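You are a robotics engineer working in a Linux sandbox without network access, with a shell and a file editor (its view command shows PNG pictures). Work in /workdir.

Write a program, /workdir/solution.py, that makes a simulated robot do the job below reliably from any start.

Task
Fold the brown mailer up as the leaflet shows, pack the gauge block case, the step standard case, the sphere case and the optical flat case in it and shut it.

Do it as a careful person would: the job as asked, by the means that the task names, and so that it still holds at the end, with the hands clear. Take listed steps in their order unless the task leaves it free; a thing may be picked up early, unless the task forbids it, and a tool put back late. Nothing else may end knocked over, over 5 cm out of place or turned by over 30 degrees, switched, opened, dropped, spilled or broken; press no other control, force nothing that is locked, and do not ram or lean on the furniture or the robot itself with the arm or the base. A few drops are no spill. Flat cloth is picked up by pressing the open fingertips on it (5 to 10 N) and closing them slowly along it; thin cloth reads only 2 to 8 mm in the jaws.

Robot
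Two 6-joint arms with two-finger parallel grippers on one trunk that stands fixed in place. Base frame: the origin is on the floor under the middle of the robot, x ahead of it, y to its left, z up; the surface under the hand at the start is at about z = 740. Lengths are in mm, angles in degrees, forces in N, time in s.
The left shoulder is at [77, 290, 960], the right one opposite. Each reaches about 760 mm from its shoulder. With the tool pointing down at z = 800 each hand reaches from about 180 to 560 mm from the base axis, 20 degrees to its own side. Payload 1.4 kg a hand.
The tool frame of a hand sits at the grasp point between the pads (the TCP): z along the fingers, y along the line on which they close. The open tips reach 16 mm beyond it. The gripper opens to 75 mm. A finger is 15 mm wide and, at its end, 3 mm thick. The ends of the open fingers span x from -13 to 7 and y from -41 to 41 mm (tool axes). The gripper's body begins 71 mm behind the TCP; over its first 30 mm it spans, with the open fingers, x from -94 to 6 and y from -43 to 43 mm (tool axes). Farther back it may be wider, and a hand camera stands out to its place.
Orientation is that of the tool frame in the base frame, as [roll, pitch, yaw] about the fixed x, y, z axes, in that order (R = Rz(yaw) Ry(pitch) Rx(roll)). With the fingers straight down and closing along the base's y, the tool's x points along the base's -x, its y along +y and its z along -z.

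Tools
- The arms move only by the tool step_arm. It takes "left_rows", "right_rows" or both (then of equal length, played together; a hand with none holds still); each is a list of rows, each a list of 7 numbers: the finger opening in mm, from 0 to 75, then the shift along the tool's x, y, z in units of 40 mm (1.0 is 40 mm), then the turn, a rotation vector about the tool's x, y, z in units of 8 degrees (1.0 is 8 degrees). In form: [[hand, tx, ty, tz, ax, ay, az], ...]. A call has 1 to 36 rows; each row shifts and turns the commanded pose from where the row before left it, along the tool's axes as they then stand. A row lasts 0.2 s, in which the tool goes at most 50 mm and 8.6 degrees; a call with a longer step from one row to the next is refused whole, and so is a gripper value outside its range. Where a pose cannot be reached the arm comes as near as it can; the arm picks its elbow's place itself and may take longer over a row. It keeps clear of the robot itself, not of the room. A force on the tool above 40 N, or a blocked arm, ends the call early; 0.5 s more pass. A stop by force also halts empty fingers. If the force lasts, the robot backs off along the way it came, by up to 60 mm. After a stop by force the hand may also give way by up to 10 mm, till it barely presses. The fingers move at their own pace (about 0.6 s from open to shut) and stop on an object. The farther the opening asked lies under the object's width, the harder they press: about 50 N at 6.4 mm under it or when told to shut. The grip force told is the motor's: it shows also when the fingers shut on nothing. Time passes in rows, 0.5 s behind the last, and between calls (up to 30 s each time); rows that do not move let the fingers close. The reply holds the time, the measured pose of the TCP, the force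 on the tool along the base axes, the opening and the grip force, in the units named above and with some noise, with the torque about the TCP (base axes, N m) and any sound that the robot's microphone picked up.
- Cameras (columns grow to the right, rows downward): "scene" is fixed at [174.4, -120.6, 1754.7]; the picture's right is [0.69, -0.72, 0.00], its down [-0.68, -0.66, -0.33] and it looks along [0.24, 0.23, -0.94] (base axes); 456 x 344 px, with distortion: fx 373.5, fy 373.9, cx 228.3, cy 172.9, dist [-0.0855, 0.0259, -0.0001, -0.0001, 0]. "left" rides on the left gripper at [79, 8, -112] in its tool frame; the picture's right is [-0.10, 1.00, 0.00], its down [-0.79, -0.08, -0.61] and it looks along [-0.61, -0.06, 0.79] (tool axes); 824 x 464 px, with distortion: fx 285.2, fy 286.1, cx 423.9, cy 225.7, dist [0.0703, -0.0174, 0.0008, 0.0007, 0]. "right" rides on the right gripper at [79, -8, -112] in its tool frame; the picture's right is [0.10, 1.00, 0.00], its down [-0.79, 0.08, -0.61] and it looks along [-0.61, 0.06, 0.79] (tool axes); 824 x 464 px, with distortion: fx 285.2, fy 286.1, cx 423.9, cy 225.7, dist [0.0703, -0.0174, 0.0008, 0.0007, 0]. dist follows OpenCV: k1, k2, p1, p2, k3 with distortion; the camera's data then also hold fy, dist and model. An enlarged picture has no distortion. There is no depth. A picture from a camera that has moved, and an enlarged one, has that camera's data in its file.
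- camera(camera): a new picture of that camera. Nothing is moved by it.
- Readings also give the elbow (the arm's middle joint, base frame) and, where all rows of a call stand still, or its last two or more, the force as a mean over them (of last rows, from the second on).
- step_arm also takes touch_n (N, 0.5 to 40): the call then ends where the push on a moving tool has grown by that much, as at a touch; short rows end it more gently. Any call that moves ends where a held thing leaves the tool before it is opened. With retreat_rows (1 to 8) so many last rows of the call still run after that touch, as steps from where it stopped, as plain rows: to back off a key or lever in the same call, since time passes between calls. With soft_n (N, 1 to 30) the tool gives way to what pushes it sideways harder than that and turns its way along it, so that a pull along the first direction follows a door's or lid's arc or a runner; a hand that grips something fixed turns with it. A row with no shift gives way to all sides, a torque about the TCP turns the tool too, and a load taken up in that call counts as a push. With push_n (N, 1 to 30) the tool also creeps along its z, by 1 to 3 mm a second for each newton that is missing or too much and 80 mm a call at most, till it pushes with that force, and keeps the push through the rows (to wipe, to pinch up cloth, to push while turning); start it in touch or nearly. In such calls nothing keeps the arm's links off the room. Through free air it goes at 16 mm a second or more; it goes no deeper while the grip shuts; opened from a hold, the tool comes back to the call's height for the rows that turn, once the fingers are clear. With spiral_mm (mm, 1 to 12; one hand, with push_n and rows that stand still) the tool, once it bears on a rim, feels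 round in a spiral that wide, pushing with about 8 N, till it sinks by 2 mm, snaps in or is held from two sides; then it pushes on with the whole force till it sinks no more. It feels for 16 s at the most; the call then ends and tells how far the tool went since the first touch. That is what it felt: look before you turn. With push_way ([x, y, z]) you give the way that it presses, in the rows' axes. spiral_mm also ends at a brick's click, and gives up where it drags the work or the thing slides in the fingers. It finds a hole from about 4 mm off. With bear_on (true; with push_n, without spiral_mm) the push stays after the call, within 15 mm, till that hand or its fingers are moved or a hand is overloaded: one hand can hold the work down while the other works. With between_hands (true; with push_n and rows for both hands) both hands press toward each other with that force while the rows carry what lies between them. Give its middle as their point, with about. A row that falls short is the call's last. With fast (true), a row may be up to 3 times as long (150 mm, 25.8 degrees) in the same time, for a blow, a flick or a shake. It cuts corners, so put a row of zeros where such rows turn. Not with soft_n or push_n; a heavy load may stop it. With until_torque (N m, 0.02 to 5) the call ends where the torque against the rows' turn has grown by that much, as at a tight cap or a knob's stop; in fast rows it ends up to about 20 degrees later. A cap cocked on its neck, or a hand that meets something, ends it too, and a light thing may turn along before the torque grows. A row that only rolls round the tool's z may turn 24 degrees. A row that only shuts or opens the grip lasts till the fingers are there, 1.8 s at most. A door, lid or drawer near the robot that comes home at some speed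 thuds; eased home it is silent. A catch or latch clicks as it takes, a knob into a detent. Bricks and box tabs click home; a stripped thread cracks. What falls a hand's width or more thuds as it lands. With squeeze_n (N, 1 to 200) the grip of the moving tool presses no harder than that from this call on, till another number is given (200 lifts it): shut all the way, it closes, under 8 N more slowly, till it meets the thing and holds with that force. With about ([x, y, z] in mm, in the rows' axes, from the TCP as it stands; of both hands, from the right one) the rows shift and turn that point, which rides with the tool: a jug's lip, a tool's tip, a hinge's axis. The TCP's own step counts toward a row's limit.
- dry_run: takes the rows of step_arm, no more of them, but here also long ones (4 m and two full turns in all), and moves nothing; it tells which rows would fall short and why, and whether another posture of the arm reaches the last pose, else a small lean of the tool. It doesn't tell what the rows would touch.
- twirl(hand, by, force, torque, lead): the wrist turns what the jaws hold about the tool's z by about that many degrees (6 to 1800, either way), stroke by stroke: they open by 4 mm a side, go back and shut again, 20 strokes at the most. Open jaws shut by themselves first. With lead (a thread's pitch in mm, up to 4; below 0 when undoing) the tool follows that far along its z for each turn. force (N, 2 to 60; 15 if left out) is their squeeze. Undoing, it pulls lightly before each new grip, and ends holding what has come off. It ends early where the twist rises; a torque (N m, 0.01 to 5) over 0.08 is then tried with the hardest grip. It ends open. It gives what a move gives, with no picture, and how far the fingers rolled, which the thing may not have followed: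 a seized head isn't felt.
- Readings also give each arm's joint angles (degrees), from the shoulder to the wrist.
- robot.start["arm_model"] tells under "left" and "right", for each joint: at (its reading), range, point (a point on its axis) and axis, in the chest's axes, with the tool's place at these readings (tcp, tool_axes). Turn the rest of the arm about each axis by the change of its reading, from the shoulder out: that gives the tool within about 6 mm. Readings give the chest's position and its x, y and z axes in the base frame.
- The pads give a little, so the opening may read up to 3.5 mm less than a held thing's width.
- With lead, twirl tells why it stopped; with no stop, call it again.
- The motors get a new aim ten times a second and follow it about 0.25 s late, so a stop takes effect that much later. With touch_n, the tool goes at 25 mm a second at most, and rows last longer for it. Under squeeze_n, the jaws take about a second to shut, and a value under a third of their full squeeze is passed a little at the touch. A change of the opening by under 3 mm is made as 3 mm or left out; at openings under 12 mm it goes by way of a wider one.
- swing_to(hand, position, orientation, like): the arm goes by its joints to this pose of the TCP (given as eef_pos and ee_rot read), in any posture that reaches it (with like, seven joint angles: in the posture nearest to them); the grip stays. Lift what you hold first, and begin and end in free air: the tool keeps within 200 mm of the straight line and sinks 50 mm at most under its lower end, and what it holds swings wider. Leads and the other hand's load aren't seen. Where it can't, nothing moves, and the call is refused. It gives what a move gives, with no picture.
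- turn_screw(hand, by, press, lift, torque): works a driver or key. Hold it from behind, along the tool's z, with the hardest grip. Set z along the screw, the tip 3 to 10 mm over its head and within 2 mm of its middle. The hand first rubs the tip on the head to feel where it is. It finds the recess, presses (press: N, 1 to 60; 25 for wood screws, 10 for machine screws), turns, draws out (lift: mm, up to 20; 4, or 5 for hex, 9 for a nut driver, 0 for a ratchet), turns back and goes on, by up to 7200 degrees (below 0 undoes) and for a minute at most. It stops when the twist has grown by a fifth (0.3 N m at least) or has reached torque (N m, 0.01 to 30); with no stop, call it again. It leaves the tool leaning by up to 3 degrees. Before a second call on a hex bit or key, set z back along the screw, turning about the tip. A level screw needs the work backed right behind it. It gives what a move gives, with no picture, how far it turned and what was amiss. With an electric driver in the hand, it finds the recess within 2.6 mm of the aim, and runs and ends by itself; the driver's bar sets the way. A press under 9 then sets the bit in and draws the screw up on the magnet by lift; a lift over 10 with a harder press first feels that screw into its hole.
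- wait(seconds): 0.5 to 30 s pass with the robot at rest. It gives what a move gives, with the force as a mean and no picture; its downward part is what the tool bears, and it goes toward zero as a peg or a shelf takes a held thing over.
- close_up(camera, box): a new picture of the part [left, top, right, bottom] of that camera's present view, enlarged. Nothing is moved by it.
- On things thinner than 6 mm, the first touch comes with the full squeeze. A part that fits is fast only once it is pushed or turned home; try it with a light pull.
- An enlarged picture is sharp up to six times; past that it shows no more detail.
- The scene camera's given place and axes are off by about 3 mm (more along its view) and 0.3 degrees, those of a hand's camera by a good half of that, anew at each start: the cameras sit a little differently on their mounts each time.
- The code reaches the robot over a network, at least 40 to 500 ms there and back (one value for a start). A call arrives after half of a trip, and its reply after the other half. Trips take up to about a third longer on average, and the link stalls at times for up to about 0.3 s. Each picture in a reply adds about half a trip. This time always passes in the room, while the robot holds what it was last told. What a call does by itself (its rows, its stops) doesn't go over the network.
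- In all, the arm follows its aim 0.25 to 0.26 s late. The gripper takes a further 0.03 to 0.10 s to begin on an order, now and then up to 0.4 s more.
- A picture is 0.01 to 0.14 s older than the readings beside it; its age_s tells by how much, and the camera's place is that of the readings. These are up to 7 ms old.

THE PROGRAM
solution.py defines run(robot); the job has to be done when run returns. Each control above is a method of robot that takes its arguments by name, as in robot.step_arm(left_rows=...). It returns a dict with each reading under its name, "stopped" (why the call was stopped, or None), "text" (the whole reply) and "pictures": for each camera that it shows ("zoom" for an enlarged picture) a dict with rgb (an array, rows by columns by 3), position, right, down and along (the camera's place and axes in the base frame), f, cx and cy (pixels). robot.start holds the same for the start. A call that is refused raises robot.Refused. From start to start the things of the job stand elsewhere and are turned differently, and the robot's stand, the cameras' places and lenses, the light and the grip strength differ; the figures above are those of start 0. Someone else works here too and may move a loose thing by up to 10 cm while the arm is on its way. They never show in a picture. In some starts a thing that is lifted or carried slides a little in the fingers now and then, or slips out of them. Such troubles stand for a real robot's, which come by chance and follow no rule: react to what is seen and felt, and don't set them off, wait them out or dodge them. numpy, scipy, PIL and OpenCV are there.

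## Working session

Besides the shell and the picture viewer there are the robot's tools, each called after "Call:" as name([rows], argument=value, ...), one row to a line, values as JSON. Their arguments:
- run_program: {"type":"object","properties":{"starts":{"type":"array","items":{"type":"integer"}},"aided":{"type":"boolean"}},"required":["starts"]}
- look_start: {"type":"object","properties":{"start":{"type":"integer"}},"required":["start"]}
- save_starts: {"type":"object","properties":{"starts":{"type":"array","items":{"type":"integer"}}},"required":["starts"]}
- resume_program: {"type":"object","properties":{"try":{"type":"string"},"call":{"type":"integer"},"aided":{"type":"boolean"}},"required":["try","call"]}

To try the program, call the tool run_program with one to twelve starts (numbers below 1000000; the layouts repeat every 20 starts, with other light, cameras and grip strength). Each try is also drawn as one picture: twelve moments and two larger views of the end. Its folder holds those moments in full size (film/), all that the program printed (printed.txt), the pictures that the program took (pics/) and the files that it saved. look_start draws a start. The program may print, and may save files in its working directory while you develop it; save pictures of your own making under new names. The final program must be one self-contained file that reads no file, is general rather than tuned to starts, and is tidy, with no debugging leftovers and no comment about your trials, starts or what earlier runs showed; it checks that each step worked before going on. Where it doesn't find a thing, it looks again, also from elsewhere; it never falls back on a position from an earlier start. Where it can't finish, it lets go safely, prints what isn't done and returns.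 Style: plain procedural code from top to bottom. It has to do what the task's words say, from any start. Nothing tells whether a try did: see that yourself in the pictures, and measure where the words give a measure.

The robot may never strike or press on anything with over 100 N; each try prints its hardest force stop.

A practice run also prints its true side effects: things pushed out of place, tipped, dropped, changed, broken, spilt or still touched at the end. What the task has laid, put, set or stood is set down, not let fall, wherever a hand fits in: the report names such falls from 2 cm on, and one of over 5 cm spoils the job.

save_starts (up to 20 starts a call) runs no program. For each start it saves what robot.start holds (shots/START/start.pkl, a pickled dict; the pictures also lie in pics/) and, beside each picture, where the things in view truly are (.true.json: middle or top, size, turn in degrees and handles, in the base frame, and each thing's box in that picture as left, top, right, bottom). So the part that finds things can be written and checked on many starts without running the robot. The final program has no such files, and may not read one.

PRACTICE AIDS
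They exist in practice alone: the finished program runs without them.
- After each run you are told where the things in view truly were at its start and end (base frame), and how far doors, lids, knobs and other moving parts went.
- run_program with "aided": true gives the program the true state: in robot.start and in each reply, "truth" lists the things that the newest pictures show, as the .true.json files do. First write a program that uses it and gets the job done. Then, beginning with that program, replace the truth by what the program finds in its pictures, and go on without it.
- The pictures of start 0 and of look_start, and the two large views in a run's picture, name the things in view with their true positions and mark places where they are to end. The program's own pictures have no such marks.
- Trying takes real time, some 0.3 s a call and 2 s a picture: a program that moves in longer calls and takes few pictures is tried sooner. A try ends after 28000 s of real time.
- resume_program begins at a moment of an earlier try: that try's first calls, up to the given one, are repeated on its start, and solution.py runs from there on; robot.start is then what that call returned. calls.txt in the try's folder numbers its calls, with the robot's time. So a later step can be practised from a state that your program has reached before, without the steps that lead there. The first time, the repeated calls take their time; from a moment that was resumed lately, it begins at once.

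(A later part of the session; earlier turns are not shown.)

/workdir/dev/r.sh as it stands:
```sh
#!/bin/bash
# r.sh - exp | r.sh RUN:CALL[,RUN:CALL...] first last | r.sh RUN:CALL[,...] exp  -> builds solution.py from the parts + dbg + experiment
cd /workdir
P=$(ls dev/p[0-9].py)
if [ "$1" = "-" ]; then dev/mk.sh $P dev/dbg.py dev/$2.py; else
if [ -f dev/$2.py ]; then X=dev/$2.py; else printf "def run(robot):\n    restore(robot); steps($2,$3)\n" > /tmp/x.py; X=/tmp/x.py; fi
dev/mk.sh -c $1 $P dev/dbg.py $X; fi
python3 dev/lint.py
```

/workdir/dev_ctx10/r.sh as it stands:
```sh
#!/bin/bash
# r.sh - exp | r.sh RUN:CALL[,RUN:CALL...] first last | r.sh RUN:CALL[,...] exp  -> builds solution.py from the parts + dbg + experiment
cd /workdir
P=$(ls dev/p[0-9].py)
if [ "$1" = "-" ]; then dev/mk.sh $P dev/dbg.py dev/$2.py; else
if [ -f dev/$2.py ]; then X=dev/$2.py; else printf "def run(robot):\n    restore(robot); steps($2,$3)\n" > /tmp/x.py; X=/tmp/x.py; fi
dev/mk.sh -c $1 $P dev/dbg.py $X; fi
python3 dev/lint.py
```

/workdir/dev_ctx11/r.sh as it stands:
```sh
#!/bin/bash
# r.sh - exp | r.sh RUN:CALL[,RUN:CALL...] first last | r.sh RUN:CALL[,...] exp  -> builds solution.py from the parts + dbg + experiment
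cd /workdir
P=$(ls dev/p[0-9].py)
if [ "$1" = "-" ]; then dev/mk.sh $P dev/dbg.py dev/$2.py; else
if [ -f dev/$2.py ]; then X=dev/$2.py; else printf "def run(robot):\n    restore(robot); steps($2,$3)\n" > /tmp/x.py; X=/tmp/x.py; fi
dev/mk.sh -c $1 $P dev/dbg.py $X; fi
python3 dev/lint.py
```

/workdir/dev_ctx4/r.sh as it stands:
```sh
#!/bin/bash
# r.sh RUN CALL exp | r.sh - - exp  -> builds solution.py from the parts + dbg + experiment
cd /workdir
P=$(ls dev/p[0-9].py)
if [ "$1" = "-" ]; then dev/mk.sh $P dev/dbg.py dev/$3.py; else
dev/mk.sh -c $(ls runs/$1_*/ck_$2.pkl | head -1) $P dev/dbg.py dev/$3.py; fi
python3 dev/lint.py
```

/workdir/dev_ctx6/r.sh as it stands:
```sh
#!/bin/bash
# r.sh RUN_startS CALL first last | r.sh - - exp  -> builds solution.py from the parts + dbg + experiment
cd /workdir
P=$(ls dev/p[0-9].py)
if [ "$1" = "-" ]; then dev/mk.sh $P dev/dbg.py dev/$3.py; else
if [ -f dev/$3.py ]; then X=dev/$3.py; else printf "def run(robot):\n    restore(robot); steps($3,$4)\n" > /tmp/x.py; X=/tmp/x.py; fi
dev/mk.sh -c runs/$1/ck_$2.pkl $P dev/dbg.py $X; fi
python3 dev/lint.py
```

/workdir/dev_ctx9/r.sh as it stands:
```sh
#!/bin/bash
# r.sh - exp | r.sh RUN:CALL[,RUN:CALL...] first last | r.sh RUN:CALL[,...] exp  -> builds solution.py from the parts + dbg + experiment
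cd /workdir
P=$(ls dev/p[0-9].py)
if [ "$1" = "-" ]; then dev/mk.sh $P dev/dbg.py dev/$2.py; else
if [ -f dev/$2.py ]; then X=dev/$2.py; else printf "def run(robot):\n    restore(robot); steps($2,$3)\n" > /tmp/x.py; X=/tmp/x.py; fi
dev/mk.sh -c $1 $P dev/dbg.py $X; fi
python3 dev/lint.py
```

```bash
cd /workdir && cat dev/p6.py
```

```text
# ---------------------------------------------------------------- shutting

def steer(hand, stops, extra, within=3.5):
    """Takes a fingertip through stops against springy card. What their forces lack is learnt on the way and kept in
    extra. Tells whether the tip came near each stop; it ends at the first that it misses."""
    for T, force, point in stops:
        for _ in range(3):
            work(hand, [(T, force + extra, point)] * 2, 12)
            miss = miss_of(hand, (T, force, point))
            extra += miss / 8
            extra *= 4 / max(4, np.linalg.norm(extra))
            if np.linalg.norm(miss) < within:
                break
        if np.linalg.norm(miss) > 13:
            return False
    return True


def behind_wing(hand, wing, push=True):
    """The stop at which the fingertips bear on the outer face of a wing of the lid."""
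    frame = panel_frames({'back': 89, 'lid': 10 * cs(wing)[0] * push, 'left wing': wing})['left wing']
    yaw = np.interp(wing, (0, 45, 90, 155), (-100, -85, -65, -35))
    return at(hand, carry(frame, (158, 114, -3)), yaw, 57, 0, TIP, frame[:3, 2] * (2.6 + wing / 200) if push else None)


def fold_wing(hand, most):
    arm, side = job.arms[hand], job.M[:3, 1] * SIGN[hand]
    arm.grip, first = 0, behind_wing(hand, -25, False)
    move({hand: [ready(hand), shifted(first, 60 * side + 30 * UP), first]})
    move({hand: [behind_wing(hand, wing) for wing in (0, 22)]}, step=15)
    with suppress(Upset):
        if steer(hand, [behind_wing(hand, wing) for wing in (40, 58, 76, 94, 112, 128, most - 8, most)], np.zeros(3)):
            job.robot.wait(seconds=10)
            job.angles[hand + ' wing'] = 0.58 * most + 3
            work(hand, [behind_wing(hand, wing, wing > 120) for wing in (130, 110, 90)], 20)
    move({hand: behind_wing(hand, 60, False)}, step=20)
    move({hand: shifted(arm.aim, 50 * side + 40 * UP)})


def fold_wings():
    for hand in HANDS:
        for most in (148, 152, 156, None):
            if angle_of(hand + ' wing') > 73:
                break
            if most is None:
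                raise Unfinished(f'the {hand} wing does not stay folded')
            bring_to(BOX_PLACE, 6)
            grip_wall(OTHER[hand])
            fold_wing(hand, most)
            let_go_wall(OTHER[hand])
            survey(hand + ' wing', 'lid')


def lid_angle():
    """How far the lid has come down, told as for an upright back wall."""
    return angle_of('lid') + angle_of('back') - 89


def on_lid(hand, lid, tuck, panel, place, roll, finger, force=None, pitch=45):
    """The stop at which a fingertip is at a place of the lid or the tuck flap: the back finger (1) or the front one (-1)."""
    frame = panel_frames({'back': 89, 'lid': lid, 'tuck': tuck})[panel]
    return at(hand, carry(frame, place), -90, pitch, roll, (5, finger * job.arms[hand].grip / 2, 16), force)


def tuck_force(lid, tuck, place, moments):
    """The force at a place of the tuck flap that puts these moments on the lid's crease and on its own."""
    frames = panel_frames({'back': 89, 'lid': lid, 'tuck': tuck})
    levers = [carry(frames['tuck'], place) - carry(frames[name], (*PANELS[name][1], THICK / 2)) for name in ('lid', 'tuck')]
    back, up = np.linalg.solve([(-w, u) for u, _, w in levers], moments)
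    return np.array([back, 0, up])


def hold_rim(hand):
    """Holds the box down by the top of a side wall, clear of the lid. The hand finds this narrow seat by its own camera."""
    def spot(w, force=None):
        return at(hand, (-20, 84, w), 0, 25, -32, HEEL, force)

    job.arms[hand].grip, surveyed = 0, job.M
    move({hand: [spot(130), spot(80), spot(72), spot(72)]})
    seen = glance(hand)
    above, stops, job.M = spot(68), [spot(61.5, (0, 0, -f)) for f in (0, 2, 5, 14)], surveyed
    if not seen:
        raise Upset
    move({hand: above})
    settle(hand)
    move({hand: stops[:2]}, step=3)
    if not all(bear(hand, stop) for stop in stops[2:]):
        raise Upset


def crease_tuck(hand):
    """Pinches the tuck flap and folds it forward. Then the upper finger alone presses it on, well past square."""
    arm, rest, extra = job.arms[hand], angle_of('tuck'), np.zeros(3)

    def pinched(lid, tuck, along=248):
        return on_lid(hand, lid, tuck, 'tuck', (along, 0, 1.5), lid + tuck, 0)

    def pressed(tuck, roll, moment):
        place = (248, 0, 1.5 * (arm.grip == 0))
        return on_lid(hand, -6, tuck, 'tuck', place, roll, 1, tuck_force(-6, tuck, place, (-moment / 5, moment)))

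    arm.grip = 50
    travel({hand: ready(hand)})
    move({hand: [pinched(lid_angle(), rest, along) for along in (300, 248)]})
    set_grip(hand, 0, squeeze_n=200)
    if not pinches(hand):
        return
    work(hand, [*[pinched(-tuck / 14, tuck) for tuck in (20, 40, 60, 75) if tuck > rest], pressed(85, 79, 140)], 12)
    job.angles['tuck'] = 60
    for tuck, roll, arm.grip in ((94, 76, 13), (104, 73, 20), (112, 71, 24), (118, 70, 28)):
        if not steer(hand, [pressed(tuck, roll, 150)], extra):
            return
    job.robot.wait(seconds=10)
    work(hand, [pressed(100, 68, 80), pressed(78, 64, 20)], 12)


def fold_tuck():
    for _ in range(4):
        if angle_of('tuck') > 58:
            return
        bring_to(BOX_PLACE, 6)
        with suppress(Upset):
            hold_rim('left')
            crease_tuck('right')
        withdraw('right', 40, 60)
        lift('left')
        survey('lid', 'tuck')
    if angle_of('tuck') < 50:
        raise Unfinished('the tuck flap does not stay folded')


def squeeze_corner(hand):
    """Creases the tuck flap of a lid that hangs low: the front finger takes the flap's edge and closes toward the lid."""
    arm, lid, rest = job.arms[hand], min(lid_angle(), 52), angle_of('tuck')

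    def hooked(tuck, gap=0):
        c, s = cs(204 - lid - tuck)
        return on_lid(hand, lid, tuck, 'tuck', (268 + 10 * c + gap * s, -20, 10 * s - gap * c), 24, -1, pitch=30)

    arm.grip = 75
    first = hooked(rest, 7)
    move({hand: [ready(hand), beside(first, 100 * SIGN[hand], 70), shifted(first, 60 * UP)]})
    move({hand: [first, first]}, step=12)
    for tuck, arm.grip in ((95, 70), (115, 58), (135, 45), (155, 30)):
        work(hand, [hooked(tuck)] * 2)
    job.robot.wait(seconds=10)
    job.angles['tuck'] = 90
    for tuck, arm.grip in ((130, 50), (105, 66), (85, 75)):
        work(hand, hooked(tuck, 5))


def lower_lid(hand):
    """Straddles the corner of the lid and the tuck flap, so that the back finger swings the lid down while the front one
    holds the flap bent till its end is behind the front wall. Then the other hand makes way for the wing, and the back
    finger presses the lid home."""
    arm, extra, lid_rest, tuck_rest = job.arms[hand], np.zeros(3), max(0, lid_angle()), angle_of('tuck')

    def astride(lid, tuck):
        moments = 150 * np.clip(((lid - lid_rest) / 18, (tuck - tuck_rest + 14) / (140 - tuck_rest)), (-0.5, 0), 1)
        place, roll = (249, -20, 0), max(lid - 30, np.interp(tuck, (45, 100), (5, -14)))
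        return on_lid(hand, lid, tuck, 'tuck', place, roll, -1, tuck_force(lid, tuck, place, moments))

    def on_top(lid, roll, force):
        return on_lid(hand, lid, 0, 'lid', (185, -20, 0), roll, 1, np.array([0, 0, -force]))

    arm.grip, low = 52, min(lid_rest, 52)
    first = astride(lid_rest, tuck_rest - 25)[0]
    move({hand: [ready(hand), beside(first, 130 * SIGN[hand], 25), shifted(first, 25 * UP), first]})
    bent = steer(hand, [astride(lid_rest, tuck_rest), astride(low, max(88, tuck_rest + 8)), astride(low + 1, 99)], extra)
    arm.grip = 36
    if bent and steer(hand, [astride(low + 3, 103), astride(low + 9, 110),
                             *[astride(lid, 114) for lid in (20, 33, 46, 58, 68) if lid > low + 9]], extra):
        withdraw(OTHER[hand], 0, 50)
        job.hold = None
        for lid, roll, arm.grip in ((72, 26, 42), (77, 8, 60), (88, 0, 64)):
            steer(hand, [on_top(lid, roll, 2.5)], extra)
        work(hand, on_top(90, 0, 8))
        job.robot.wait(seconds=10)
        job.angles.update(lid=90, tuck=88)
        work(hand, [on_top(90, 0, 0), on_top(80, 0, 0)])


def press_lid(hand):
    """Presses home a lid whose tuck flap is already behind the front wall."""
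    def spot(w, force=None):
        return at(hand, (-30, 0, w), -60, 20, 0, HEEL, force)

    job.arms[hand].grip = 0
    move({hand: [spot(150), spot(100)]})
    move({hand: [spot(58, (0, 0, -f)) for f in (2, 12)]}, step=6)
    job.robot.wait(seconds=10)
    job.angles.update(lid=90, tuck=88)
    lift(hand)


def label_height(views):
    """How far the label lies above its place on a shut lid, by its shift between the left and the right view."""
    top, sights = np.stack(np.meshgrid(np.arange(-46, 47), np.arange(-72, 73), 57.5), -1)[:, :, 0], []
    for view in views:
        white = sample(view.bare.astype(np.float32), to_pixels(view.picture, carry(invert(view.C) @ job.M, top)))
        if white.mean() < 0.3:
            return np.inf
        _, v, w = carry(invert(job.M), view.C[:3, 3])
        sights.append((np.average(top[..., 1], weights=white), v / (w - 57.5)))
    across, slant = np.subtract(*sights)
    return -across / slant


def shut_lid():
    for _ in range(7):
        if lid_angle() > 68:
            press_lid('left')
        else:
            if lid_angle() < 10:
                fold_tuck()
                bring_to(BOX_PLACE, 14)
            with suppress(Upset):
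                hold_rim('right')
                (squeeze_corner if lid_angle() > 28 and angle_of('tuck') < 86 else lower_lid)('left')
            withdraw('left', 75, 70)
            lift(*HANDS, by=40)
        views = survey('lid', 'tuck')
        if lid_angle() > 86 and label_height(views) < 2.2:
            return
    raise Unfinished('the lid is not shut')
```

Call:
resume_program(try="082_start14", call=797, aided=true)

```text
start 14: the program ran to its end; ended at 1747 s after 63 calls; force stops 0; side effects: none; picture: runs/084_start14/film.png
truly, at the start (base frame, mm): brown mailer middle [460.0, 93.0, 741.0], turned -114.0 degrees; gauge block case middle [487.0, 339.0, 750.0], turned -145.0 degrees; brown mailer inside top [464.0, 91.0, 743.0], turned -114.0 degrees; step standard case middle [396.0, 322.0, 749.0], turned 56.0 degrees; sphere case middle [484.0, -133.0, 752.0], turned -13.0 degrees; optical flat case middle [408.0, -203.0, 749.0], turned -7.0 degrees; brown mailer right front ear middle [341.0, 27.0, 741.0], turned to -0.0 degrees (shut 90.0, open 0.0); brown mailer right inner wall middle [385.0, -73.0, 741.0], turned to 0.0 degrees (shut 90.0, open 0.0); brown mailer right wall top middle [398.0, -44.0, 741.0], turned to 0.0 degrees (shut 90.0, open 0.0); brown mailer right outer wall middle [412.0, -14.0, 741.0], turned to -0.0 degrees (shut 90.0, open 0.0); brown mailer left front ear middle [430.0, 225.0, 741.0], turned to -0.0 degrees (shut 90.0, open 0.0); brown mailer front wall middle [385.0, 127.0, 741.0], turned to 0.0 degrees (shut 90.0, open 0.0); brown mailer left outer wall middle [508.0, 200.0, 741.0], turned to -0.0 degrees (shut 90.0, open 0.0); brown mailer right back ear middle [490.0, -40.0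, 741.0], turned to 0.0 degrees (shut 90.0, open 0.0); brown mailer left wall top middle [522.0, 229.0, 741.0], turned to 0.0 degrees (shut 90.0, open 0.0); brown mailer left inner wall middle [535.0, 258.0, 741.0], turned to 0.0 degrees (shut 90.0, open 0.0)
truly, at the end (base frame, mm): brown mailer left wall top middle [426.0, 60.0, 800.0], turned to 82.5 degrees (shut 90.0, open 0.0); brown mailer right wall top middle [419.0, -110.0, 799.0], turned to 93.5 degrees (shut 90.0, open 0.0); brown mailer right outer wall middle [419.0, -114.0, 771.0], turned to 89.6 degrees (shut 90.0, open 0.0); brown mailer left outer wall middle [426.0, 63.0, 771.0], turned to 89.6 degrees (shut 90.0, open 0.0); brown mailer left lid wing middle [426.0, 51.0, 776.0], turned to 91.8 degrees (shut 90.0, open 0.0); brown mailer right lid wing middle [420.0, -101.0, 776.0], turned to 94.7 degrees (shut 90.0, open 0.0); brown mailer left inner wall middle [426.0, 56.0, 772.0], turned to 96.7 degrees (shut 90.0, open 0.0); brown mailer right inner wall middle [419.0, -107.0, 771.0], turned to 86.6 degrees (shut 90.0, open 0.0); brown mailer lid middle [423.0, -25.0, 797.0], turned to 91.1 degrees (shut 90.0, open 0.0); blue lens middle [415.0, -420.0, 750.0], turned -90.0 degrees; brown mailer tuck flap middle [372.0, -23.0, 770.0], turned to 91.2 degrees (shut 90.0, open 0.0); brown mailer front wall middle [368.0, -23.0, 770.0], turned to 89.4 degrees (shut 90.0, open 0.0); red stop ring middle [495.0, -420.0, 750.0], turned -90.0 degrees; brown mailer back wall middle [476.0, -27.0, 771.0], turned to 91.1 degrees (shut 90.0, open 0.0); probe hood middle [585.0, -420.0, 772.0], turned -90.0 degrees; scratched gold lens middle [395.0, -500.0, 750.0], turned -90.0 degrees
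truly, parts that move: brown mailer right front ear turns from 90 (shut) to 0 (open) degrees: -0 at the start, -0 to 89.5 on the way, 89.5 at the end; brown mailer right inner wall turns from 90 (shut) to 0 (open) degrees: 0 at the start, 0 to 88.5 on the way, 86.6 at the end; brown mailer right wall top turns from 90 (shut) to 0 (open) degrees: 0 at the start, 0 to 93.7 on the way, 93.5 at the end; brown mailer right outer wall turns from 90 (shut) to 0 (open) degrees: -0 at the start, -0 to 89.6 on the way, 89.6 at the end; brown mailer left front ear turns from 90 (shut) to 0 (open) degrees: -0 at the start, -0 to -0 on the way, -0 at the end; brown mailer front wall turns from 90 (shut) to 0 (open) degrees: 0 at the start, 0 to 89.7 on the way, 89.4 at the end; brown mailer left outer wall turns from 90 (shut) to 0 (open) degrees: -0 at the start, -0 to 89.6 on the way, 89.6 at the end; brown mailer right back ear turns from 90 (shut) to 0 (open) degrees: 0 at the start, 0 to 0 on the way, 0 at the end
 STOPPED 812 stopped in row 3 (left hand): the held thing left the tool; the commanded pose is now the measured one
DONE 14@797
```

```bash
cd /workdir && cut -c1-220 runs/084_start14/log.txt | head -90
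```

```text
===== 14 shutting the lid call 797
#798 hold_rim r(-19,-81,73) e(1,3,1) F(-0,0,-1) o0.0 g35 back=91 M(418,-20,1,-1) front=90 ga(393,13,13,-2) Linn=97 Lout=90 Ltop=82 Lwin=92 lid=52 op(395,-53,12,0) Rout=90 Rtop=91 Rwin=95 sp(445,-54,15,89) tuck=75
#799 GLANCE (0.6,2.4,0.2) True
#800 hold_rim r(-18,-80,68) e(1,1,0) F(1,0,-0) o0.0 g36 Rfrear=90 Rinn=88 st(448,8,12,175)
#804 hold_rim r(-22,-80,60) e(-3,1,-1) F(-1,-1,-2) o0.0 g36 
#805 <genexpr> r(-22,-81,61) e(-2,1,-1) F(-0,-2,-3) o0.0 g35 
#806 <genexpr> r(-23,-80,60) e(-4,2,-2) F(-1,-1,-13) o0.0 g35 
#807 squeeze_corner l(-5,-20,173) e(1,-0,3) F(1,-1,0) o74.9 g0 
#808 squeeze_corner l(-5,-20,111) e(1,-0,1) F(-0,-0,-1) o74.9 g0 lid=57 tuck=81
#809 squeeze_corner l(5,-20,100) e(-4,-0,-2) F(2,1,-1) o69.8 g0 lid=59 tuck=97
#810 squeeze_corner l(11,-21,87) e(-8,-1,-5) F(2,-1,-1) o58.1 g0 lid=63 tuck=112
#811 squeeze_corner l(21,-21,84) e(-11,-1,-3) F(2,-1,-1) o45.4 g1 back=89 lid=67 tuck=131
STOPPED 812 stopped in row 3 (left hand): the held thing left the tool; the commanded pose is now the measured one
#812 squeeze_corner l(2,-31,88) e(0,0,0) F(0,1,-1) o29.3 g3 M(423,-24,1,-2) ga(398,10,13,-4) lid=55 op(398,-56,12,-1) Rtop=93 Rwin=99 sp(449,-58,15,88) st(452,4,12,174) tuck=150
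#813 squeeze_corner r(-23,-82,57) e(-4,-1,-4) F(-1,-4,-13) o0.0 g35 Rwin=95
#814 squeeze_corner l(5,-30,87) e(-6,-6,9) F(3,1,-3) o29.3 g2 
#816 squeeze_corner l(-1,-29,79) e(5,-4,4) F(-1,2,-0) o50.4 g2 lid=52 Rinn=87 tuck=131
#817 squeeze_corner l(-11,-24,86) e(9,0,3) F(-2,-3,-5) o60.0 g7 back=90 lid=44 tuck=109
#818 squeeze_corner l(-27,-22,95) e(3,3,-1) F(-1,1,1) o74.9 g0 tuck=91
#819 withdraw grip l 74.9 
#820 withdraw l(-52,12,150) e(3,1,-1) F(-1,2,0) o74.9 g0 
#821 lift l(-53,13,189) e(2,2,-2) F(1,-1,2) o74.9 g0 r(-25,-84,95) e(-5,-2,-7) F(1,1,0) o0.0 g36 
#822 survey l(-34,216,204) e(0,2,-1) F(-1,-0,-0) o0.0 g40 r(-33,-218,201) e(-3,-1,-3) F(0,1,1) o0.0 g35 
#826 FIT (416.4,-17.4,-2.2) true(422,-25,-2) dis 0.000 lid=44~0[45] tuck=92~1[91] Rwin=100~4[95] Lwin=98~4[92] back=92~0 front=90~0 0.6s
#827 hold_rim r(-21,-82,71) e(-1,2,-1) F(-0,-0,-2) o0.0 g36 
#828 GLANCE (-0.7,-0.2,-0.2) True
#829 hold_rim r(-23,-84,67) e(-2,1,-1) F(0,1,-0) o0.0 g35 
#831 hold_rim r(-20,-84,61) e(1,-0,-0) F(-1,-0,-2) o0.0 g36 
#832 <genexpr> r(-19,-85,61) e(2,-1,-0) F(1,1,-4) o0.0 g35 
#833 <genexpr> r(-20,-85,61) e(1,-1,-1) F(-0,-0,-14) o0.0 g35 
#834 lower_lid l(-26,-23,132) e(1,0,0) F(1,1,-0) o52.1 g0 
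#835 lower_lid l(-43,-18,108) e(0,2,-1) F(1,-0,-0) o52.1 g0 lid=46 tuck=99
#836 lower_lid l(-38,-18,105) e(2,2,-1) F(1,-1,-1) o52.1 g1 tuck=110
#837 lower_lid l(-39,-19,103) e(2,1,-2) F(1,0,-0) o52.1 g0 lid=48 tuck=112
#838 lower_lid l(-36,-20,101) e(4,0,1) F(0,-1,-0) o36.0 g1 tuck=116
#839 lower_lid l(-39,-20,100) e(2,0,0) F(0,-1,-1) o36.0 g0 lid=50 tuck=113
#840 lower_lid l(-42,-19,87) e(-1,1,-1) F(-0,-1,-1) o36.2 g0 lid=58
#841 lower_lid l(-39,-19,85) e(-0,1,1) F(1,0,-2) o36.2 g1 tuck=118
#842 lower_lid l(-42,-20,67) e(0,-0,-1) F(2,-0,-1) o36.0 g1 lid=66
#843 withdraw grip r 0.0 
#844 withdraw r(-41,-109,102) e(2,-1,2) F(-2,-0,-0) o0.0 g36 
#845 lower_lid l(-21,-22,79) e(-8,-2,-5) F(-0,0,-1) o42.2 g1 lid=74 tuck=101
#846 lower_lid l(-20,-20,79) e(-7,-0,-5) F(1,-1,-0) o42.2 g0 
#847 lower_lid l(-16,-20,82) e(-2,-0,-2) F(1,1,-0) o42.2 g0 lid=71 tuck=103
#848 lower_lid l(-6,-24,86) e(9,-4,7) F(1,-1,-0) o60.2 g0 lid=65
#849 lower_lid l(-12,-21,82) e(3,-1,3) F(-0,1,-1) o60.2 g0 lid=71
#850 lower_lid l(-19,-18,76) e(-3,2,-3) F(0,0,-2) o60.2 g0 lid=78 tuck=100
#851 lower_lid l(-21,-19,64) e(-3,1,-1) F(2,-2,-3) o64.3 g0 lid=87 tuck=93
#852 lower_lid l(-21,-18,59) e(-3,2,-3) F(-1,2,-7) o64.3 g0 lid=91
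#854 lower_lid l(-18,-19,74) e(-2,1,-1) F(-0,-1,1) o64.3 g0 tuck=91
#855 withdraw grip l 74.9 
#856 withdraw l(-18,30,125) e(-2,0,0) F(-0,0,1) o74.9 g0 
#857 lift l(-17,30,165) e(-1,1,1) F(1,-0,0) o74.9 g0 r(-41,-109,141) e(1,-1,1) F(1,-0,2) o0.0 g35 
#858 survey l(-35,246,204) e(1,0,-0) F(-0,1,0) o0.0 g40 r(-26,-218,204) e(-0,-1,-0) F(1,0,0) o0.0 g36 
#860 FIT (416.2,-16.9,-2.1) true(422,-25,-2) dis 0.000 lid=91~2[91] tuck=87~2[91] Rwin=100~4[95] Lwin=98~4[92] back=93~0 front=90~0[89] 0.3s
LABEL -0.0
```

View /workdir/runs/084_start14/film.png

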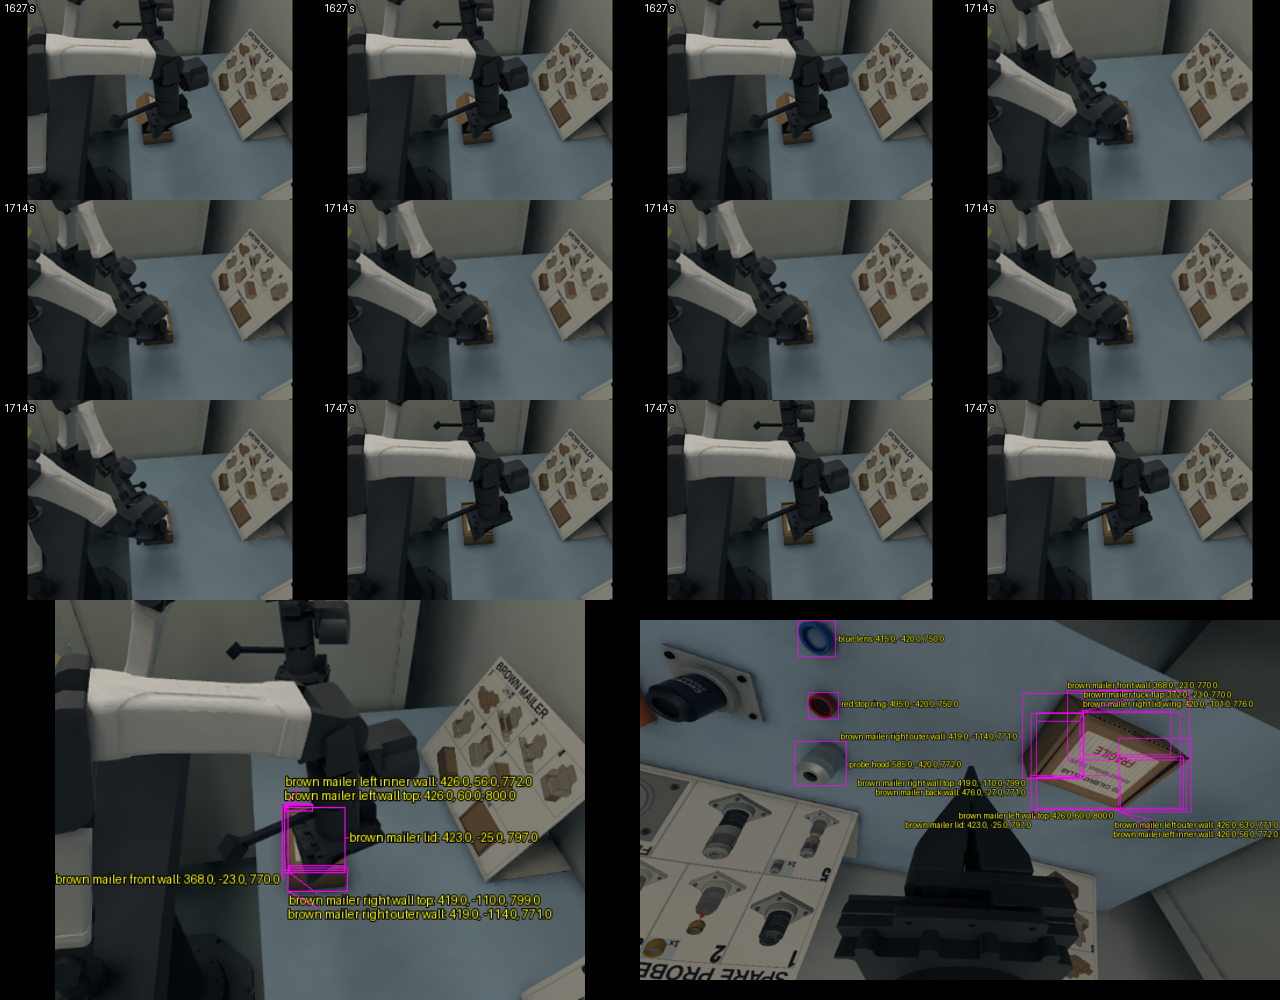

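```bash
cd /workdir; grep -i "heard\|click" runs/082_start14/log.txt | cut -c1-200 | head; dev/r.sh 082_start14:754 14 14
```

```text
HEARD 502 click, click
HEARD 556 click, click
built 2068 lines
```

Call:
resume_program(try="082_start14", call=754, aided=true)

```text
start 14: the program ran to its end; ended at 1631 s after 46 calls; force stops 0; side effects: none; picture: runs/085_start14/film.png
truly, at the start (base frame, mm): brown mailer middle [460.0, 93.0, 741.0], turned -114.0 degrees; gauge block case middle [487.0, 339.0, 750.0], turned -145.0 degrees; brown mailer inside top [464.0, 91.0, 743.0], turned -114.0 degrees; step standard case middle [396.0, 322.0, 749.0], turned 56.0 degrees; sphere case middle [484.0, -133.0, 752.0], turned -13.0 degrees; optical flat case middle [408.0, -203.0, 749.0], turned -7.0 degrees; brown mailer right front ear middle [341.0, 27.0, 741.0], turned to -0.0 degrees (shut 90.0, open 0.0); brown mailer right inner wall middle [385.0, -73.0, 741.0], turned to 0.0 degrees (shut 90.0, open 0.0); brown mailer right wall top middle [398.0, -44.0, 741.0], turned to 0.0 degrees (shut 90.0, open 0.0); brown mailer right outer wall middle [412.0, -14.0, 741.0], turned to -0.0 degrees (shut 90.0, open 0.0); brown mailer left front ear middle [430.0, 225.0, 741.0], turned to -0.0 degrees (shut 90.0, open 0.0); brown mailer front wall middle [385.0, 127.0, 741.0], turned to 0.0 degrees (shut 90.0, open 0.0); brown mailer left outer wall middle [508.0, 200.0, 741.0], turned to -0.0 degrees (shut 90.0, open 0.0); brown mailer right back ear middle [490.0, -40.0, 741.0], turned to 0.0 degrees (shut 90.0, open 0.0); brown mailer left wall top middle [522.0, 229.0, 741.0], turned to 0.0 degrees (shut 90.0, open 0.0); brown mailer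 left inner wall middle [535.0, 258.0, 741.0], turned to 0.0 degrees (shut 90.0, open 0.0)
truly, at the end (base frame, mm): brown mailer left wall top middle [417.0, 67.0, 800.0], turned to 82.4 degrees (shut 90.0, open 0.0); brown mailer right wall top middle [415.0, -104.0, 800.0], turned to 90.0 degrees (shut 90.0, open 0.0); brown mailer left outer wall middle [418.0, 70.0, 771.0], turned to 89.6 degrees (shut 90.0, open 0.0); brown mailer right outer wall middle [415.0, -107.0, 771.0], turned to 89.6 degrees (shut 90.0, open 0.0); brown mailer left lid wing middle [418.0, 58.0, 776.0], turned to 91.9 degrees (shut 90.0, open 0.0); brown mailer left inner wall middle [417.0, 63.0, 772.0], turned to 96.8 degrees (shut 90.0, open 0.0); brown mailer right lid wing middle [416.0, -94.0, 776.0], turned to 94.7 degrees (shut 90.0, open 0.0); brown mailer right inner wall middle [415.0, -100.0, 771.0], turned to 90.2 degrees (shut 90.0, open 0.0); brown mailer lid middle [416.0, -18.0, 797.0], turned to 91.3 degrees (shut 90.0, open 0.0); blue lens middle [415.0, -420.0, 750.0], turned -90.0 degrees; brown mailer front wall middle [362.0, -18.0, 770.0], turned to 89.2 degrees (shut 90.0, open 0.0); brown mailer tuck flap middle [365.0, -18.0, 769.0], turned to 88.3 degrees (shut 90.0, open 0.0); brown mailer back wall middle [470.0, -19.0, 771.0], turned to 91.3 degrees (shut 90.0, open 0.0); red stop ring middle [495.0, -420.0, 750.0], turned -90.0 degrees; probe hood middle [585.0, -420.0, 772.0], turned -90.0 degrees; scratched gold lens middle [395.0, -500.0, 750.0], turned -90.0 degrees
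truly, parts that move: brown mailer right front ear turns from 90 (shut) to 0 (open) degrees: -0 at the start, -7.1 to 152.2 on the way, 89.5 at the end; brown mailer right inner wall turns from 90 (shut) to 0 (open) degrees: 0 at the start, -9.7 to 114.7 on the way, 90.2 at the end; brown mailer right wall top turns from 90 (shut) to 0 (open) degrees: 0 at the start, -0.4 to 107.9 on the way, 90 at the end; brown mailer right outer wall turns from 90 (shut) to 0 (open) degrees: -0 at the start, -0.1 to 90.8 on the way, 89.6 at the end; brown mailer left front ear turns from 90 (shut) to 0 (open) degrees: -0 at the start, -9.9 to 152.4 on the way, 89.5 at the end; brown mailer front wall turns from 90 (shut) to 0 (open) degrees: 0 at the start, 0 to 138.3 on the way, 89.2 at the end; brown mailer left outer wall turns from 90 (shut) to 0 (open) degrees: -0 at the start, -0 to 90.4 on the way, 89.6 at the end; brown mailer right back ear turns from 90 (shut) to 0 (open) degrees: 0 at the start, -1.1 to 148.2 on the way, 89.5 at the end
DONE 14@754
```

```bash
cd /workdir && grep -n "=====" runs/082_start24/log.txt; ls runs/082_start24/ck_* | tr '\n' ' '; dev/r.sh 082_start24:290,325 4 5
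```

```text
1:===== 0 finding the mailer call 0
8:===== 1 bringing the mailer into reach call 52
39:===== 2 making room call 132
105:===== 3 the back wall call 222
138:===== 4 the front wall call 266
runs/082_start24/ck_132.pkl runs/082_start24/ck_222.pkl runs/082_start24/ck_252.pkl runs/082_start24/ck_266.pkl runs/082_start24/ck_277.pkl runs/082_start24/ck_290.pkl runs/082_start24/ck_312.pkl runs/082_start24/ck_325.pkl runs/082_start24/ck_343.pkl runs/082_start24/ck_356.pkl runs/082_start24/ck_371.pkl runs/082_start24/ck_382.pkl runs/082_start24/ck_397.pkl runs/082_start24/ck_409.pkl runs/082_start24/ck_424.pkl runs/082_start24/ck_437.pkl runs/082_start24/ck_455.pkl runs/082_start24/ck_467.pkl runs/082_start24/ck_484.pkl runs/082_start24/ck_52.pkl runs/082_start24/ck_64.pkl runs/082_start24/ck_75.pkl runs/082_start24/ck_87.pkl built 2067 linesTraceback (most recent call last):
  File "<string>", line 5, in <module>
    run,call=item.split(':')
    ^^^^^^^^
ValueError: not enough values to unpack (expected 2, got 1)
```

```bash
cd /workdir && dev/r.sh 082_start24:290,082_start24:325 4 4; sed -n 138,175p runs/082_start24/log.txt | cut -c1-200; grep -n "def start_wall" -A42 dev/p4.py
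```

```text
built 2068 lines
===== 4 the front wall call 266
#267 hold l(-3,177,-30) e(1,1,2) F(1,-0,-1) o69.8 g0 
#268 hold l(-3,183,1) e(-3,3,-2) F(0,0,0) o69.8 g0 
#269 hold l(-4,183,-0) e(-4,3,-3) F(0,-0,-7) o69.8 g0 
#270 hold r(-1,-180,13) e(-1,0,-1) F(-1,1,-1) o70.2 g0 
#271 hold r(-5,-181,0) e(-5,-1,-3) F(0,1,-1) o70.2 g0 
#272 hold r(-5,-181,-0) e(-5,-1,-3) F(0,-1,-9) o70.2 g0 
#273 drag l(92,166,2) e(-32,12,-1) F(5,-2,-15) o69.4 g0 r(72,-200,2) e(-30,5,-1) F(4,-1,-11) o69.8 g0 M(399,-34,2,-2)
#274 lift l(13,181,103) e(1,3,0) F(1,-0,1) o69.8 g0 r(7,-181,103) e(-3,1,0) F(1,-1,0) o70.2 g0 M(409,-33,1,-2) Lwin=-2
#275 survey l(-40,216,206) e(-1,1,2) F(0,0,0) o0.0 g43 r(-33,-217,205) e(-2,-0,0) F(0,-0,-0) o0.0 g42 
#277 FIT (405.8,-28.2,-1.4) true(409,-33,-2) dis 0.003 back=69~0 Lbaear=-0~0[1] 0.4s
#278 hold l(0,178,15) e(0,0,1) F(0,-0,-1) o69.8 g0 back=69
#279 hold l(-3,179,1) e(-3,1,-2) F(0,0,-2) o69.8 g0 
#280 hold l(-2,179,0) e(-2,1,-3) F(1,-0,-10) o69.8 g0 
#281 hold r(-2,-177,14) e(-2,1,0) F(1,1,-2) o69.8 g0 
#284 hold r(-1,-178,1) e(-1,0,-2) F(-1,-0,-2) o69.8 g0 
#285 hold r(-1,-178,0) e(-1,-0,-3) F(-1,-0,-9) o69.8 g0 
#286 drag l(33,170,1) e(-4,4,-2) F(1,-0,-9) o69.8 g0 r(37,-192,1) e(-3,-1,-2) F(1,0,-10) o69.8 g0 M(435,-41,2,-2)
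#287 lift l(4,176,101) e(0,-0,-2) F(1,0,0) o69.8 g0 r(4,-180,104) e(0,-0,1) F(1,0,2) o69.8 g0 
#288 survey l(-38,216,205) e(1,1,0) F(-1,0,1) o0.0 g43 r(-31,-216,204) e(-0,0,-1) F(0,-0,-0) o0.0 g40 
#290 FIT (432.1,-36.6,-1.6) true(436,-41,-2) dis 0.003 back=69~0 Lbaear=0~1[1] 0.2s
#291 hold r(-77,-69,13) e(0,1,-1) F(0,-1,-0) o0.0 g40 
#292 hold r(-79,-70,0) e(-2,0,-3) F(0,-0,-2) o0.0 g40 
#293 hold r(-79,-71,-0) e(-2,-1,-3) F(-1,-1,-18) o0.0 g40 
#294 pry l(-83,106,52) e(-1,1,1) F(1,-0,-0) o74.9 g0 
#295 GLANCE (2.2,-2.2,-0.0) True
#296 pry l(-82,104,17) e(0,1,1) F(1,0,-1) o74.9 g0 
#298 pry l(-77,141,-3) e(-0,1,-3) F(-1,-1,-3) o74.9 g0 
#299 pry l(-76,106,38) e(1,-7,-2) F(-2,-1,0) o74.9 g0 Lfrear=65
#301 start_wall l(-78,148,60) e(-1,-2,-0) F(-1,-1,1) o74.9 g0 Lfrear=38
#302 grip_ear l(-79,176,2) e(0,1,-1) F(-1,0,-2) o35.9 g0 
#303 grip_ear l(-59,134,13) e(20,4,14) F(-1,-2,-3) o35.9 g0 M(441,-57,2,-7) Lfrear=78
#304 grip_ear grip l 0.0 
#305 lift r(-79,-68,104) e(0,0,1) F(1,1,0) o0.0 g40 
#306 start_wall r(-41,-204,129) e(1,0,1) F(2,0,1) o0.0 g40 
#307 let_go_ear l(-56,120,22) e(23,-10,23) F(1,-1,-4) o0.0 g42 
#308 let_go_ear grip l 30.0 M(441,-62,1,-5) Lfrear=42
#309 let_go_ear l(-5,213,129) e(-1,0,-1) F(1,-1,1) o30.0 g0 
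224:def start_wall(wall):
225-    """Pries the left ear of a flat wall up, and lifts the wall by it so far that it stays off the table."""
226-    out, ear = PANELS[wall][2][0], f'left {wall} ear'
227-    low, swung = ((0, 1), 54) if wall == 'back' else ((30, -1), 62)
228-    job.arms['right'].grip = 0
229-    hold('right', out * 77, 70)
230-    if angle_of(ear) < 14:
231-        if not pry('left', out * 77, 134, 85, (5, 10, 15, 22, 30, 40, 50, 55)):
232-            lift(*HANDS)
233-            return
234-        move({'left': at('left', (out * 77, 150, 60), 0, 0, -10, (0, 37.5, 16))})
235-    gripped = grip_ear([beside(on_ear(wall, 0, 52, *low), v, w) for v, w in ((23, 32), (23, -3), (6, -3), (0, 1))])
236-    lift('right')
237-    travel({'right': ready('right')})
238-    if gripped:
239-        move({'left': [on_ear(wall, angle, 52, *low, 5) for angle in (0, 10, 20, 30, 40, 50, swung, swung)]})
240-        job.robot.wait(seconds=10)
241-        move({'left': [on_ear(wall, angle, 42, *low, 3) for angle in (45, 35, 30)]})
242-        job.angles.update({wall: 28, ear: 30})
243-    let_go_ear()
244-
245-
246-def swing_wall(wall):
247-    """Takes a wall by its left ear and folds it far over, so that it springs back to upright."""
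248-    ear, rest = f'left {wall} ear', angle_of(wall)
249-    bent = 35 if rest < 45 else angle_of(ear)
250-
251-    def swing(*angles):
252-        move({'left': [on_ear(wall, angle, np.interp(angle, (rest, 90, 150), (bent, 0, -14)), 28, 1,
253-                              np.interp(angle, (21, 150), (5, 8))) for angle in angles]})
254-
255-    travel({hand: ready(hand) for hand in HANDS})
256-    if grip_ear([on_ear(wall, rest, bent, 28, 1, off=off) for off in (42, 0)]):
257-        swing(rest, *[angle for angle in (45, 70) if angle > rest], 90, 110, 130, 143, 143)
258-        job.robot.wait(seconds=10)
259-        swing(130, 110, 100, 92)
260-        job.angles.update({wall: 76, ear: 0})
261-    let_go_ear()
262-
263-
264-def raise_wall(wall):
265-    for _ in range(7):
266-        if angle_of(wall) > 66:
```

Call:
resume_program(try="082_start24", call=290, aided=true)

```text
start 24: the program ran to its end; ended at 752 s after 53 calls; force stops 0; side effects: none; picture: runs/086_start24/film.png
truly, at the start (base frame, mm): brown mailer middle [409.0, 10.0, 741.0], turned -88.0 degrees; gauge block case middle [371.0, 354.0, 750.0], turned 110.0 degrees; brown mailer inside top [413.0, 10.0, 743.0], turned -88.0 degrees; step standard case middle [445.0, 391.0, 749.0], turned 45.0 degrees; sphere case middle [321.0, -342.0, 752.0], turned 1.0 degrees; optical flat case middle [535.0, -208.0, 749.0], turned -69.0 degrees; scratched gold lens middle [345.0, -500.0, 750.0], turned -90.0 degrees; blue lens middle [365.0, -420.0, 750.0], turned -90.0 degrees; red stop ring middle [445.0, -420.0, 750.0], turned -90.0 degrees; brown mailer left front ear middle [323.0, 115.0, 741.0], turned to -0.0 degrees (shut 90.0, open 0.0); probe hood middle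 [535.0, -420.0, 772.0], turned -90.0 degrees; brown mailer left outer wall middle [404.0, 127.0, 741.0], turned to -0.0 degrees (shut 90.0, open 0.0); brown mailer left wall top middle [403.0, 160.0, 741.0], turned to 0.0 degrees (shut 90.0, open 0.0); brown mailer left inner wall middle [401.0, 191.0, 741.0], turned to 0.0 degrees (shut 90.0, open 0.0); brown mailer front wall middle [326.0, 6.0, 741.0], turned to 0.0 degrees (shut 90.0, open 0.0); brown mailer left back ear middle [486.0, 122.0, 741.0], turned to 0.0 degrees (shut 90.0, open 0.0)
truly, at the end (base frame, mm): brown mailer middle [442.0, -50.0, 742.0], turned -83.0 degrees; gauge block case middle [538.0, 287.0, 750.0], turned 89.0 degrees; brown mailer inside top [446.0, -49.0, 743.0], turned -83.0 degrees; step standard case middle [541.0, 207.0, 749.0], turned -90.0 degrees; sphere case middle [555.0, -278.0, 752.0], turned 90.0 degrees; optical flat case middle [609.0, -226.0, 749.0], turned -91.0 degrees; brown mailer left lid wing middle [520.0, 59.0, 846.0], turned to -1.3 degrees (shut 90.0, open 0.0); brown mailer right front ear middle [399.0, -165.0, 769.0], turned to -1.2 degrees (shut 90.0, open 0.0); brown mailer left inner wall middle [419.0, 130.0, 743.0], turned to 0.1 degrees (shut 90.0, open 0.0); brown mailer right lid wing middle [545.0, -135.0, 846.0], turned to -0.0 degrees (shut 90.0, open 0.0); brown mailer left front ear middle [372.0, 51.0, 769.0], turned to 1.6 degrees (shut 90.0, open 0.0); brown mailer left wall top middle [423.0, 99.0, 742.0], turned to -0.1 degrees (shut 90.0, open 0.0); brown mailer right inner wall middle [466.0, -230.0, 742.0], turned to 0.1 degrees (shut 90.0, open 0.0); brown mailer left back ear middle [490.0, 66.0, 768.0], turned to 0.9 degrees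 (shut 90.0, open 0.0); brown mailer right wall top middle [462.0, -198.0, 741.0], turned to -0.0 degrees (shut 90.0, open 0.0); brown mailer left outer wall middle [427.0, 67.0, 742.0], turned to 0.8 degrees (shut 90.0, open 0.0)
truly, parts that move: brown mailer left front ear turns from 90 (shut) to 0 (open) degrees: -0 at the start, -9.7 to 69.4 on the way, 1.6 at the end; brown mailer left outer wall turns from 90 (shut) to 0 (open) degrees: -0 at the start, -0 to 1.4 on the way, 0.8 at the end; brown mailer left wall top turns from 90 (shut) to 0 (open) degrees: 0 at the start, -0.2 to 0 on the way, -0.1 at the end; brown mailer left inner wall turns from 90 (shut) to 0 (open) degrees: 0 at the start, 0 to 0.2 on the way, 0.1 at the end; brown mailer front wall turns from 90 (shut) to 0 (open) degrees: 0 at the start, 0 to 138.4 on the way, 82.1 at the end; brown mailer left back ear turns from 90 (shut) to 0 (open) degrees: 0 at the start, -10.6 to 55.9 on the way, 0.9 at the end; brown mailer right inner wall turns from 90 (shut) to 0 (open) degrees: 0 at the start, 0 to 0.2 on the way, 0.1 at the end; brown mailer right wall top turns from 90 (shut) to 0 (open) degrees: 0 at the start, -0.2 to 0.1 on the way, -0 at the end
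DONE 4@290
```

```bash
cd /workdir; cut -c1-180 runs/086_start24/log.txt | sed -n 8,40p; cp -r dev dev_ctx12; dev/r.sh - all
```

```text
#298 pry l(-76,140,-2) e(1,0,-2) F(-1,-0,-6) o74.9 g0 
#299 pry l(-76,106,36) e(1,-7,-4) F(0,-1,-0) o74.9 g0 Lfrear=65
#301 start_wall l(-79,149,59) e(-2,-1,-1) F(2,-0,-0) o74.9 g0 Lfrear=38
#302 grip_ear l(-78,153,29) e(1,-0,-2) F(-0,-1,0) o35.9 g0 
#304 grip_ear l(-80,131,-2) e(-1,1,-1) F(-0,-1,1) o35.9 g0 
#305 grip_ear grip l 2.0 Lfrear=53
#306 lift r(-78,-65,103) e(1,2,-0) F(1,-0,0) o0.0 g40 
#307 start_wall r(-40,-205,129) e(1,-0,1) F(2,0,-0) o0.0 g40 
#308 start_wall l(-47,82,3) e(3,2,3) F(1,-0,-6) o2.0 g55 M(436,-43,2,-2) front=61
#310 start_wall l(-49,80,1) e(1,0,1) F(-2,-1,-5) o2.0 g55 front=30 Lfrear=42
#311 let_go_ear l(-49,80,1) e(1,0,1) F(0,0,-1) o2.0 g54 
#312 let_go_ear grip l 30.0 Lfrear=38
#313 let_go_ear l(-36,176,100) e(-0,0,3) F(-2,1,0) o30.0 g0 
#314 survey l(-24,208,170) e(-1,1,3) F(-2,-0,-1) o0.0 g42 r(-29,-216,204) e(-0,1,-0) F(1,-0,-0) o0.0 g40 
#316 FIT (432.9,-38.2,-1.2) true(436,-43,-1) dis 0.001 front=31~0 Lfrear=37~1[38] back=69~0 Lbaear=1~1 0.5s
#317 hold l(-4,150,-14) e(0,-0,2) F(-1,-0,-0) o70.2 g0 
#319 hold l(-2,181,2) e(-2,1,-1) F(-0,-0,-2) o70.2 g0 
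#320 hold l(-2,181,1) e(-2,1,-2) F(1,1,-9) o70.2 g0 
#321 hold r(1,-177,15) e(1,1,1) F(0,1,-1) o70.6 g0 
#323 hold r(-1,-179,1) e(-1,-1,-2) F(0,-0,-1) o70.2 g0 
#324 hold r(-1,-180,1) e(-1,-2,-2) F(-1,-0,-8) o70.2 g0 
#325 drag l(-31,169,1) e(2,3,-2) F(-1,1,-7) o70.2 g0 r(27,-189,1) e(-4,-3,-2) F(0,1,-9) o70.2 g0 M(436,-50,2,5)
#326 lift l(-2,181,104) e(2,2,1) F(-1,1,-0) o70.2 g0 r(4,-181,102) e(1,-2,-1) F(2,-0,1) o70.6 g0 
#327 survey l(-4,220,204) e(-0,1,-0) F(0,-0,0) o0.0 g43 r(-66,-210,205) e(-1,-0,1) F(0,-1,-0) o0.0 g39 
#329 FIT (432.8,-44.8,5.6) true(436,-50,5) dis 0.001 front=31~0 Lfrear=37~1[38] back=70~0 Lbaear=0~1[1] 0.3s
#330 swing_wall l(-42,205,128) e(-1,1,-0) F(1,-2,0) o0.0 g42 r(-42,-204,128) e(-1,1,-1) F(-0,-1,0) o0.0 g39 
#331 grip_ear l(-61,142,50) e(-1,1,-1) F(1,-0,1) o35.9 g0 
#333 grip_ear l(-71,108,32) e(1,1,1) F(-1,0,-1) o35.9 g0 
#334 grip_ear grip l 2.0 Lfrear=35
#335 swing_wall l(-40,78,3) e(10,-2,3) F(2,-2,-9) o2.3 g55 M(445,-52,1,7) front=137 Lfrear=-10 Rfrear=-2
#337 swing_wall l(-42,80,1) e(8,0,1) F(-1,0,-5) o2.0 g55 M(443,-49,3,7 t1) front=91 Lfrear=0
#338 let_go_ear l(-44,80,1) e(6,-0,1) F(-0,-1,1) o2.0 g55 
#339 let_go_ear grip l 30.0 front=82
built 2067 lines
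```

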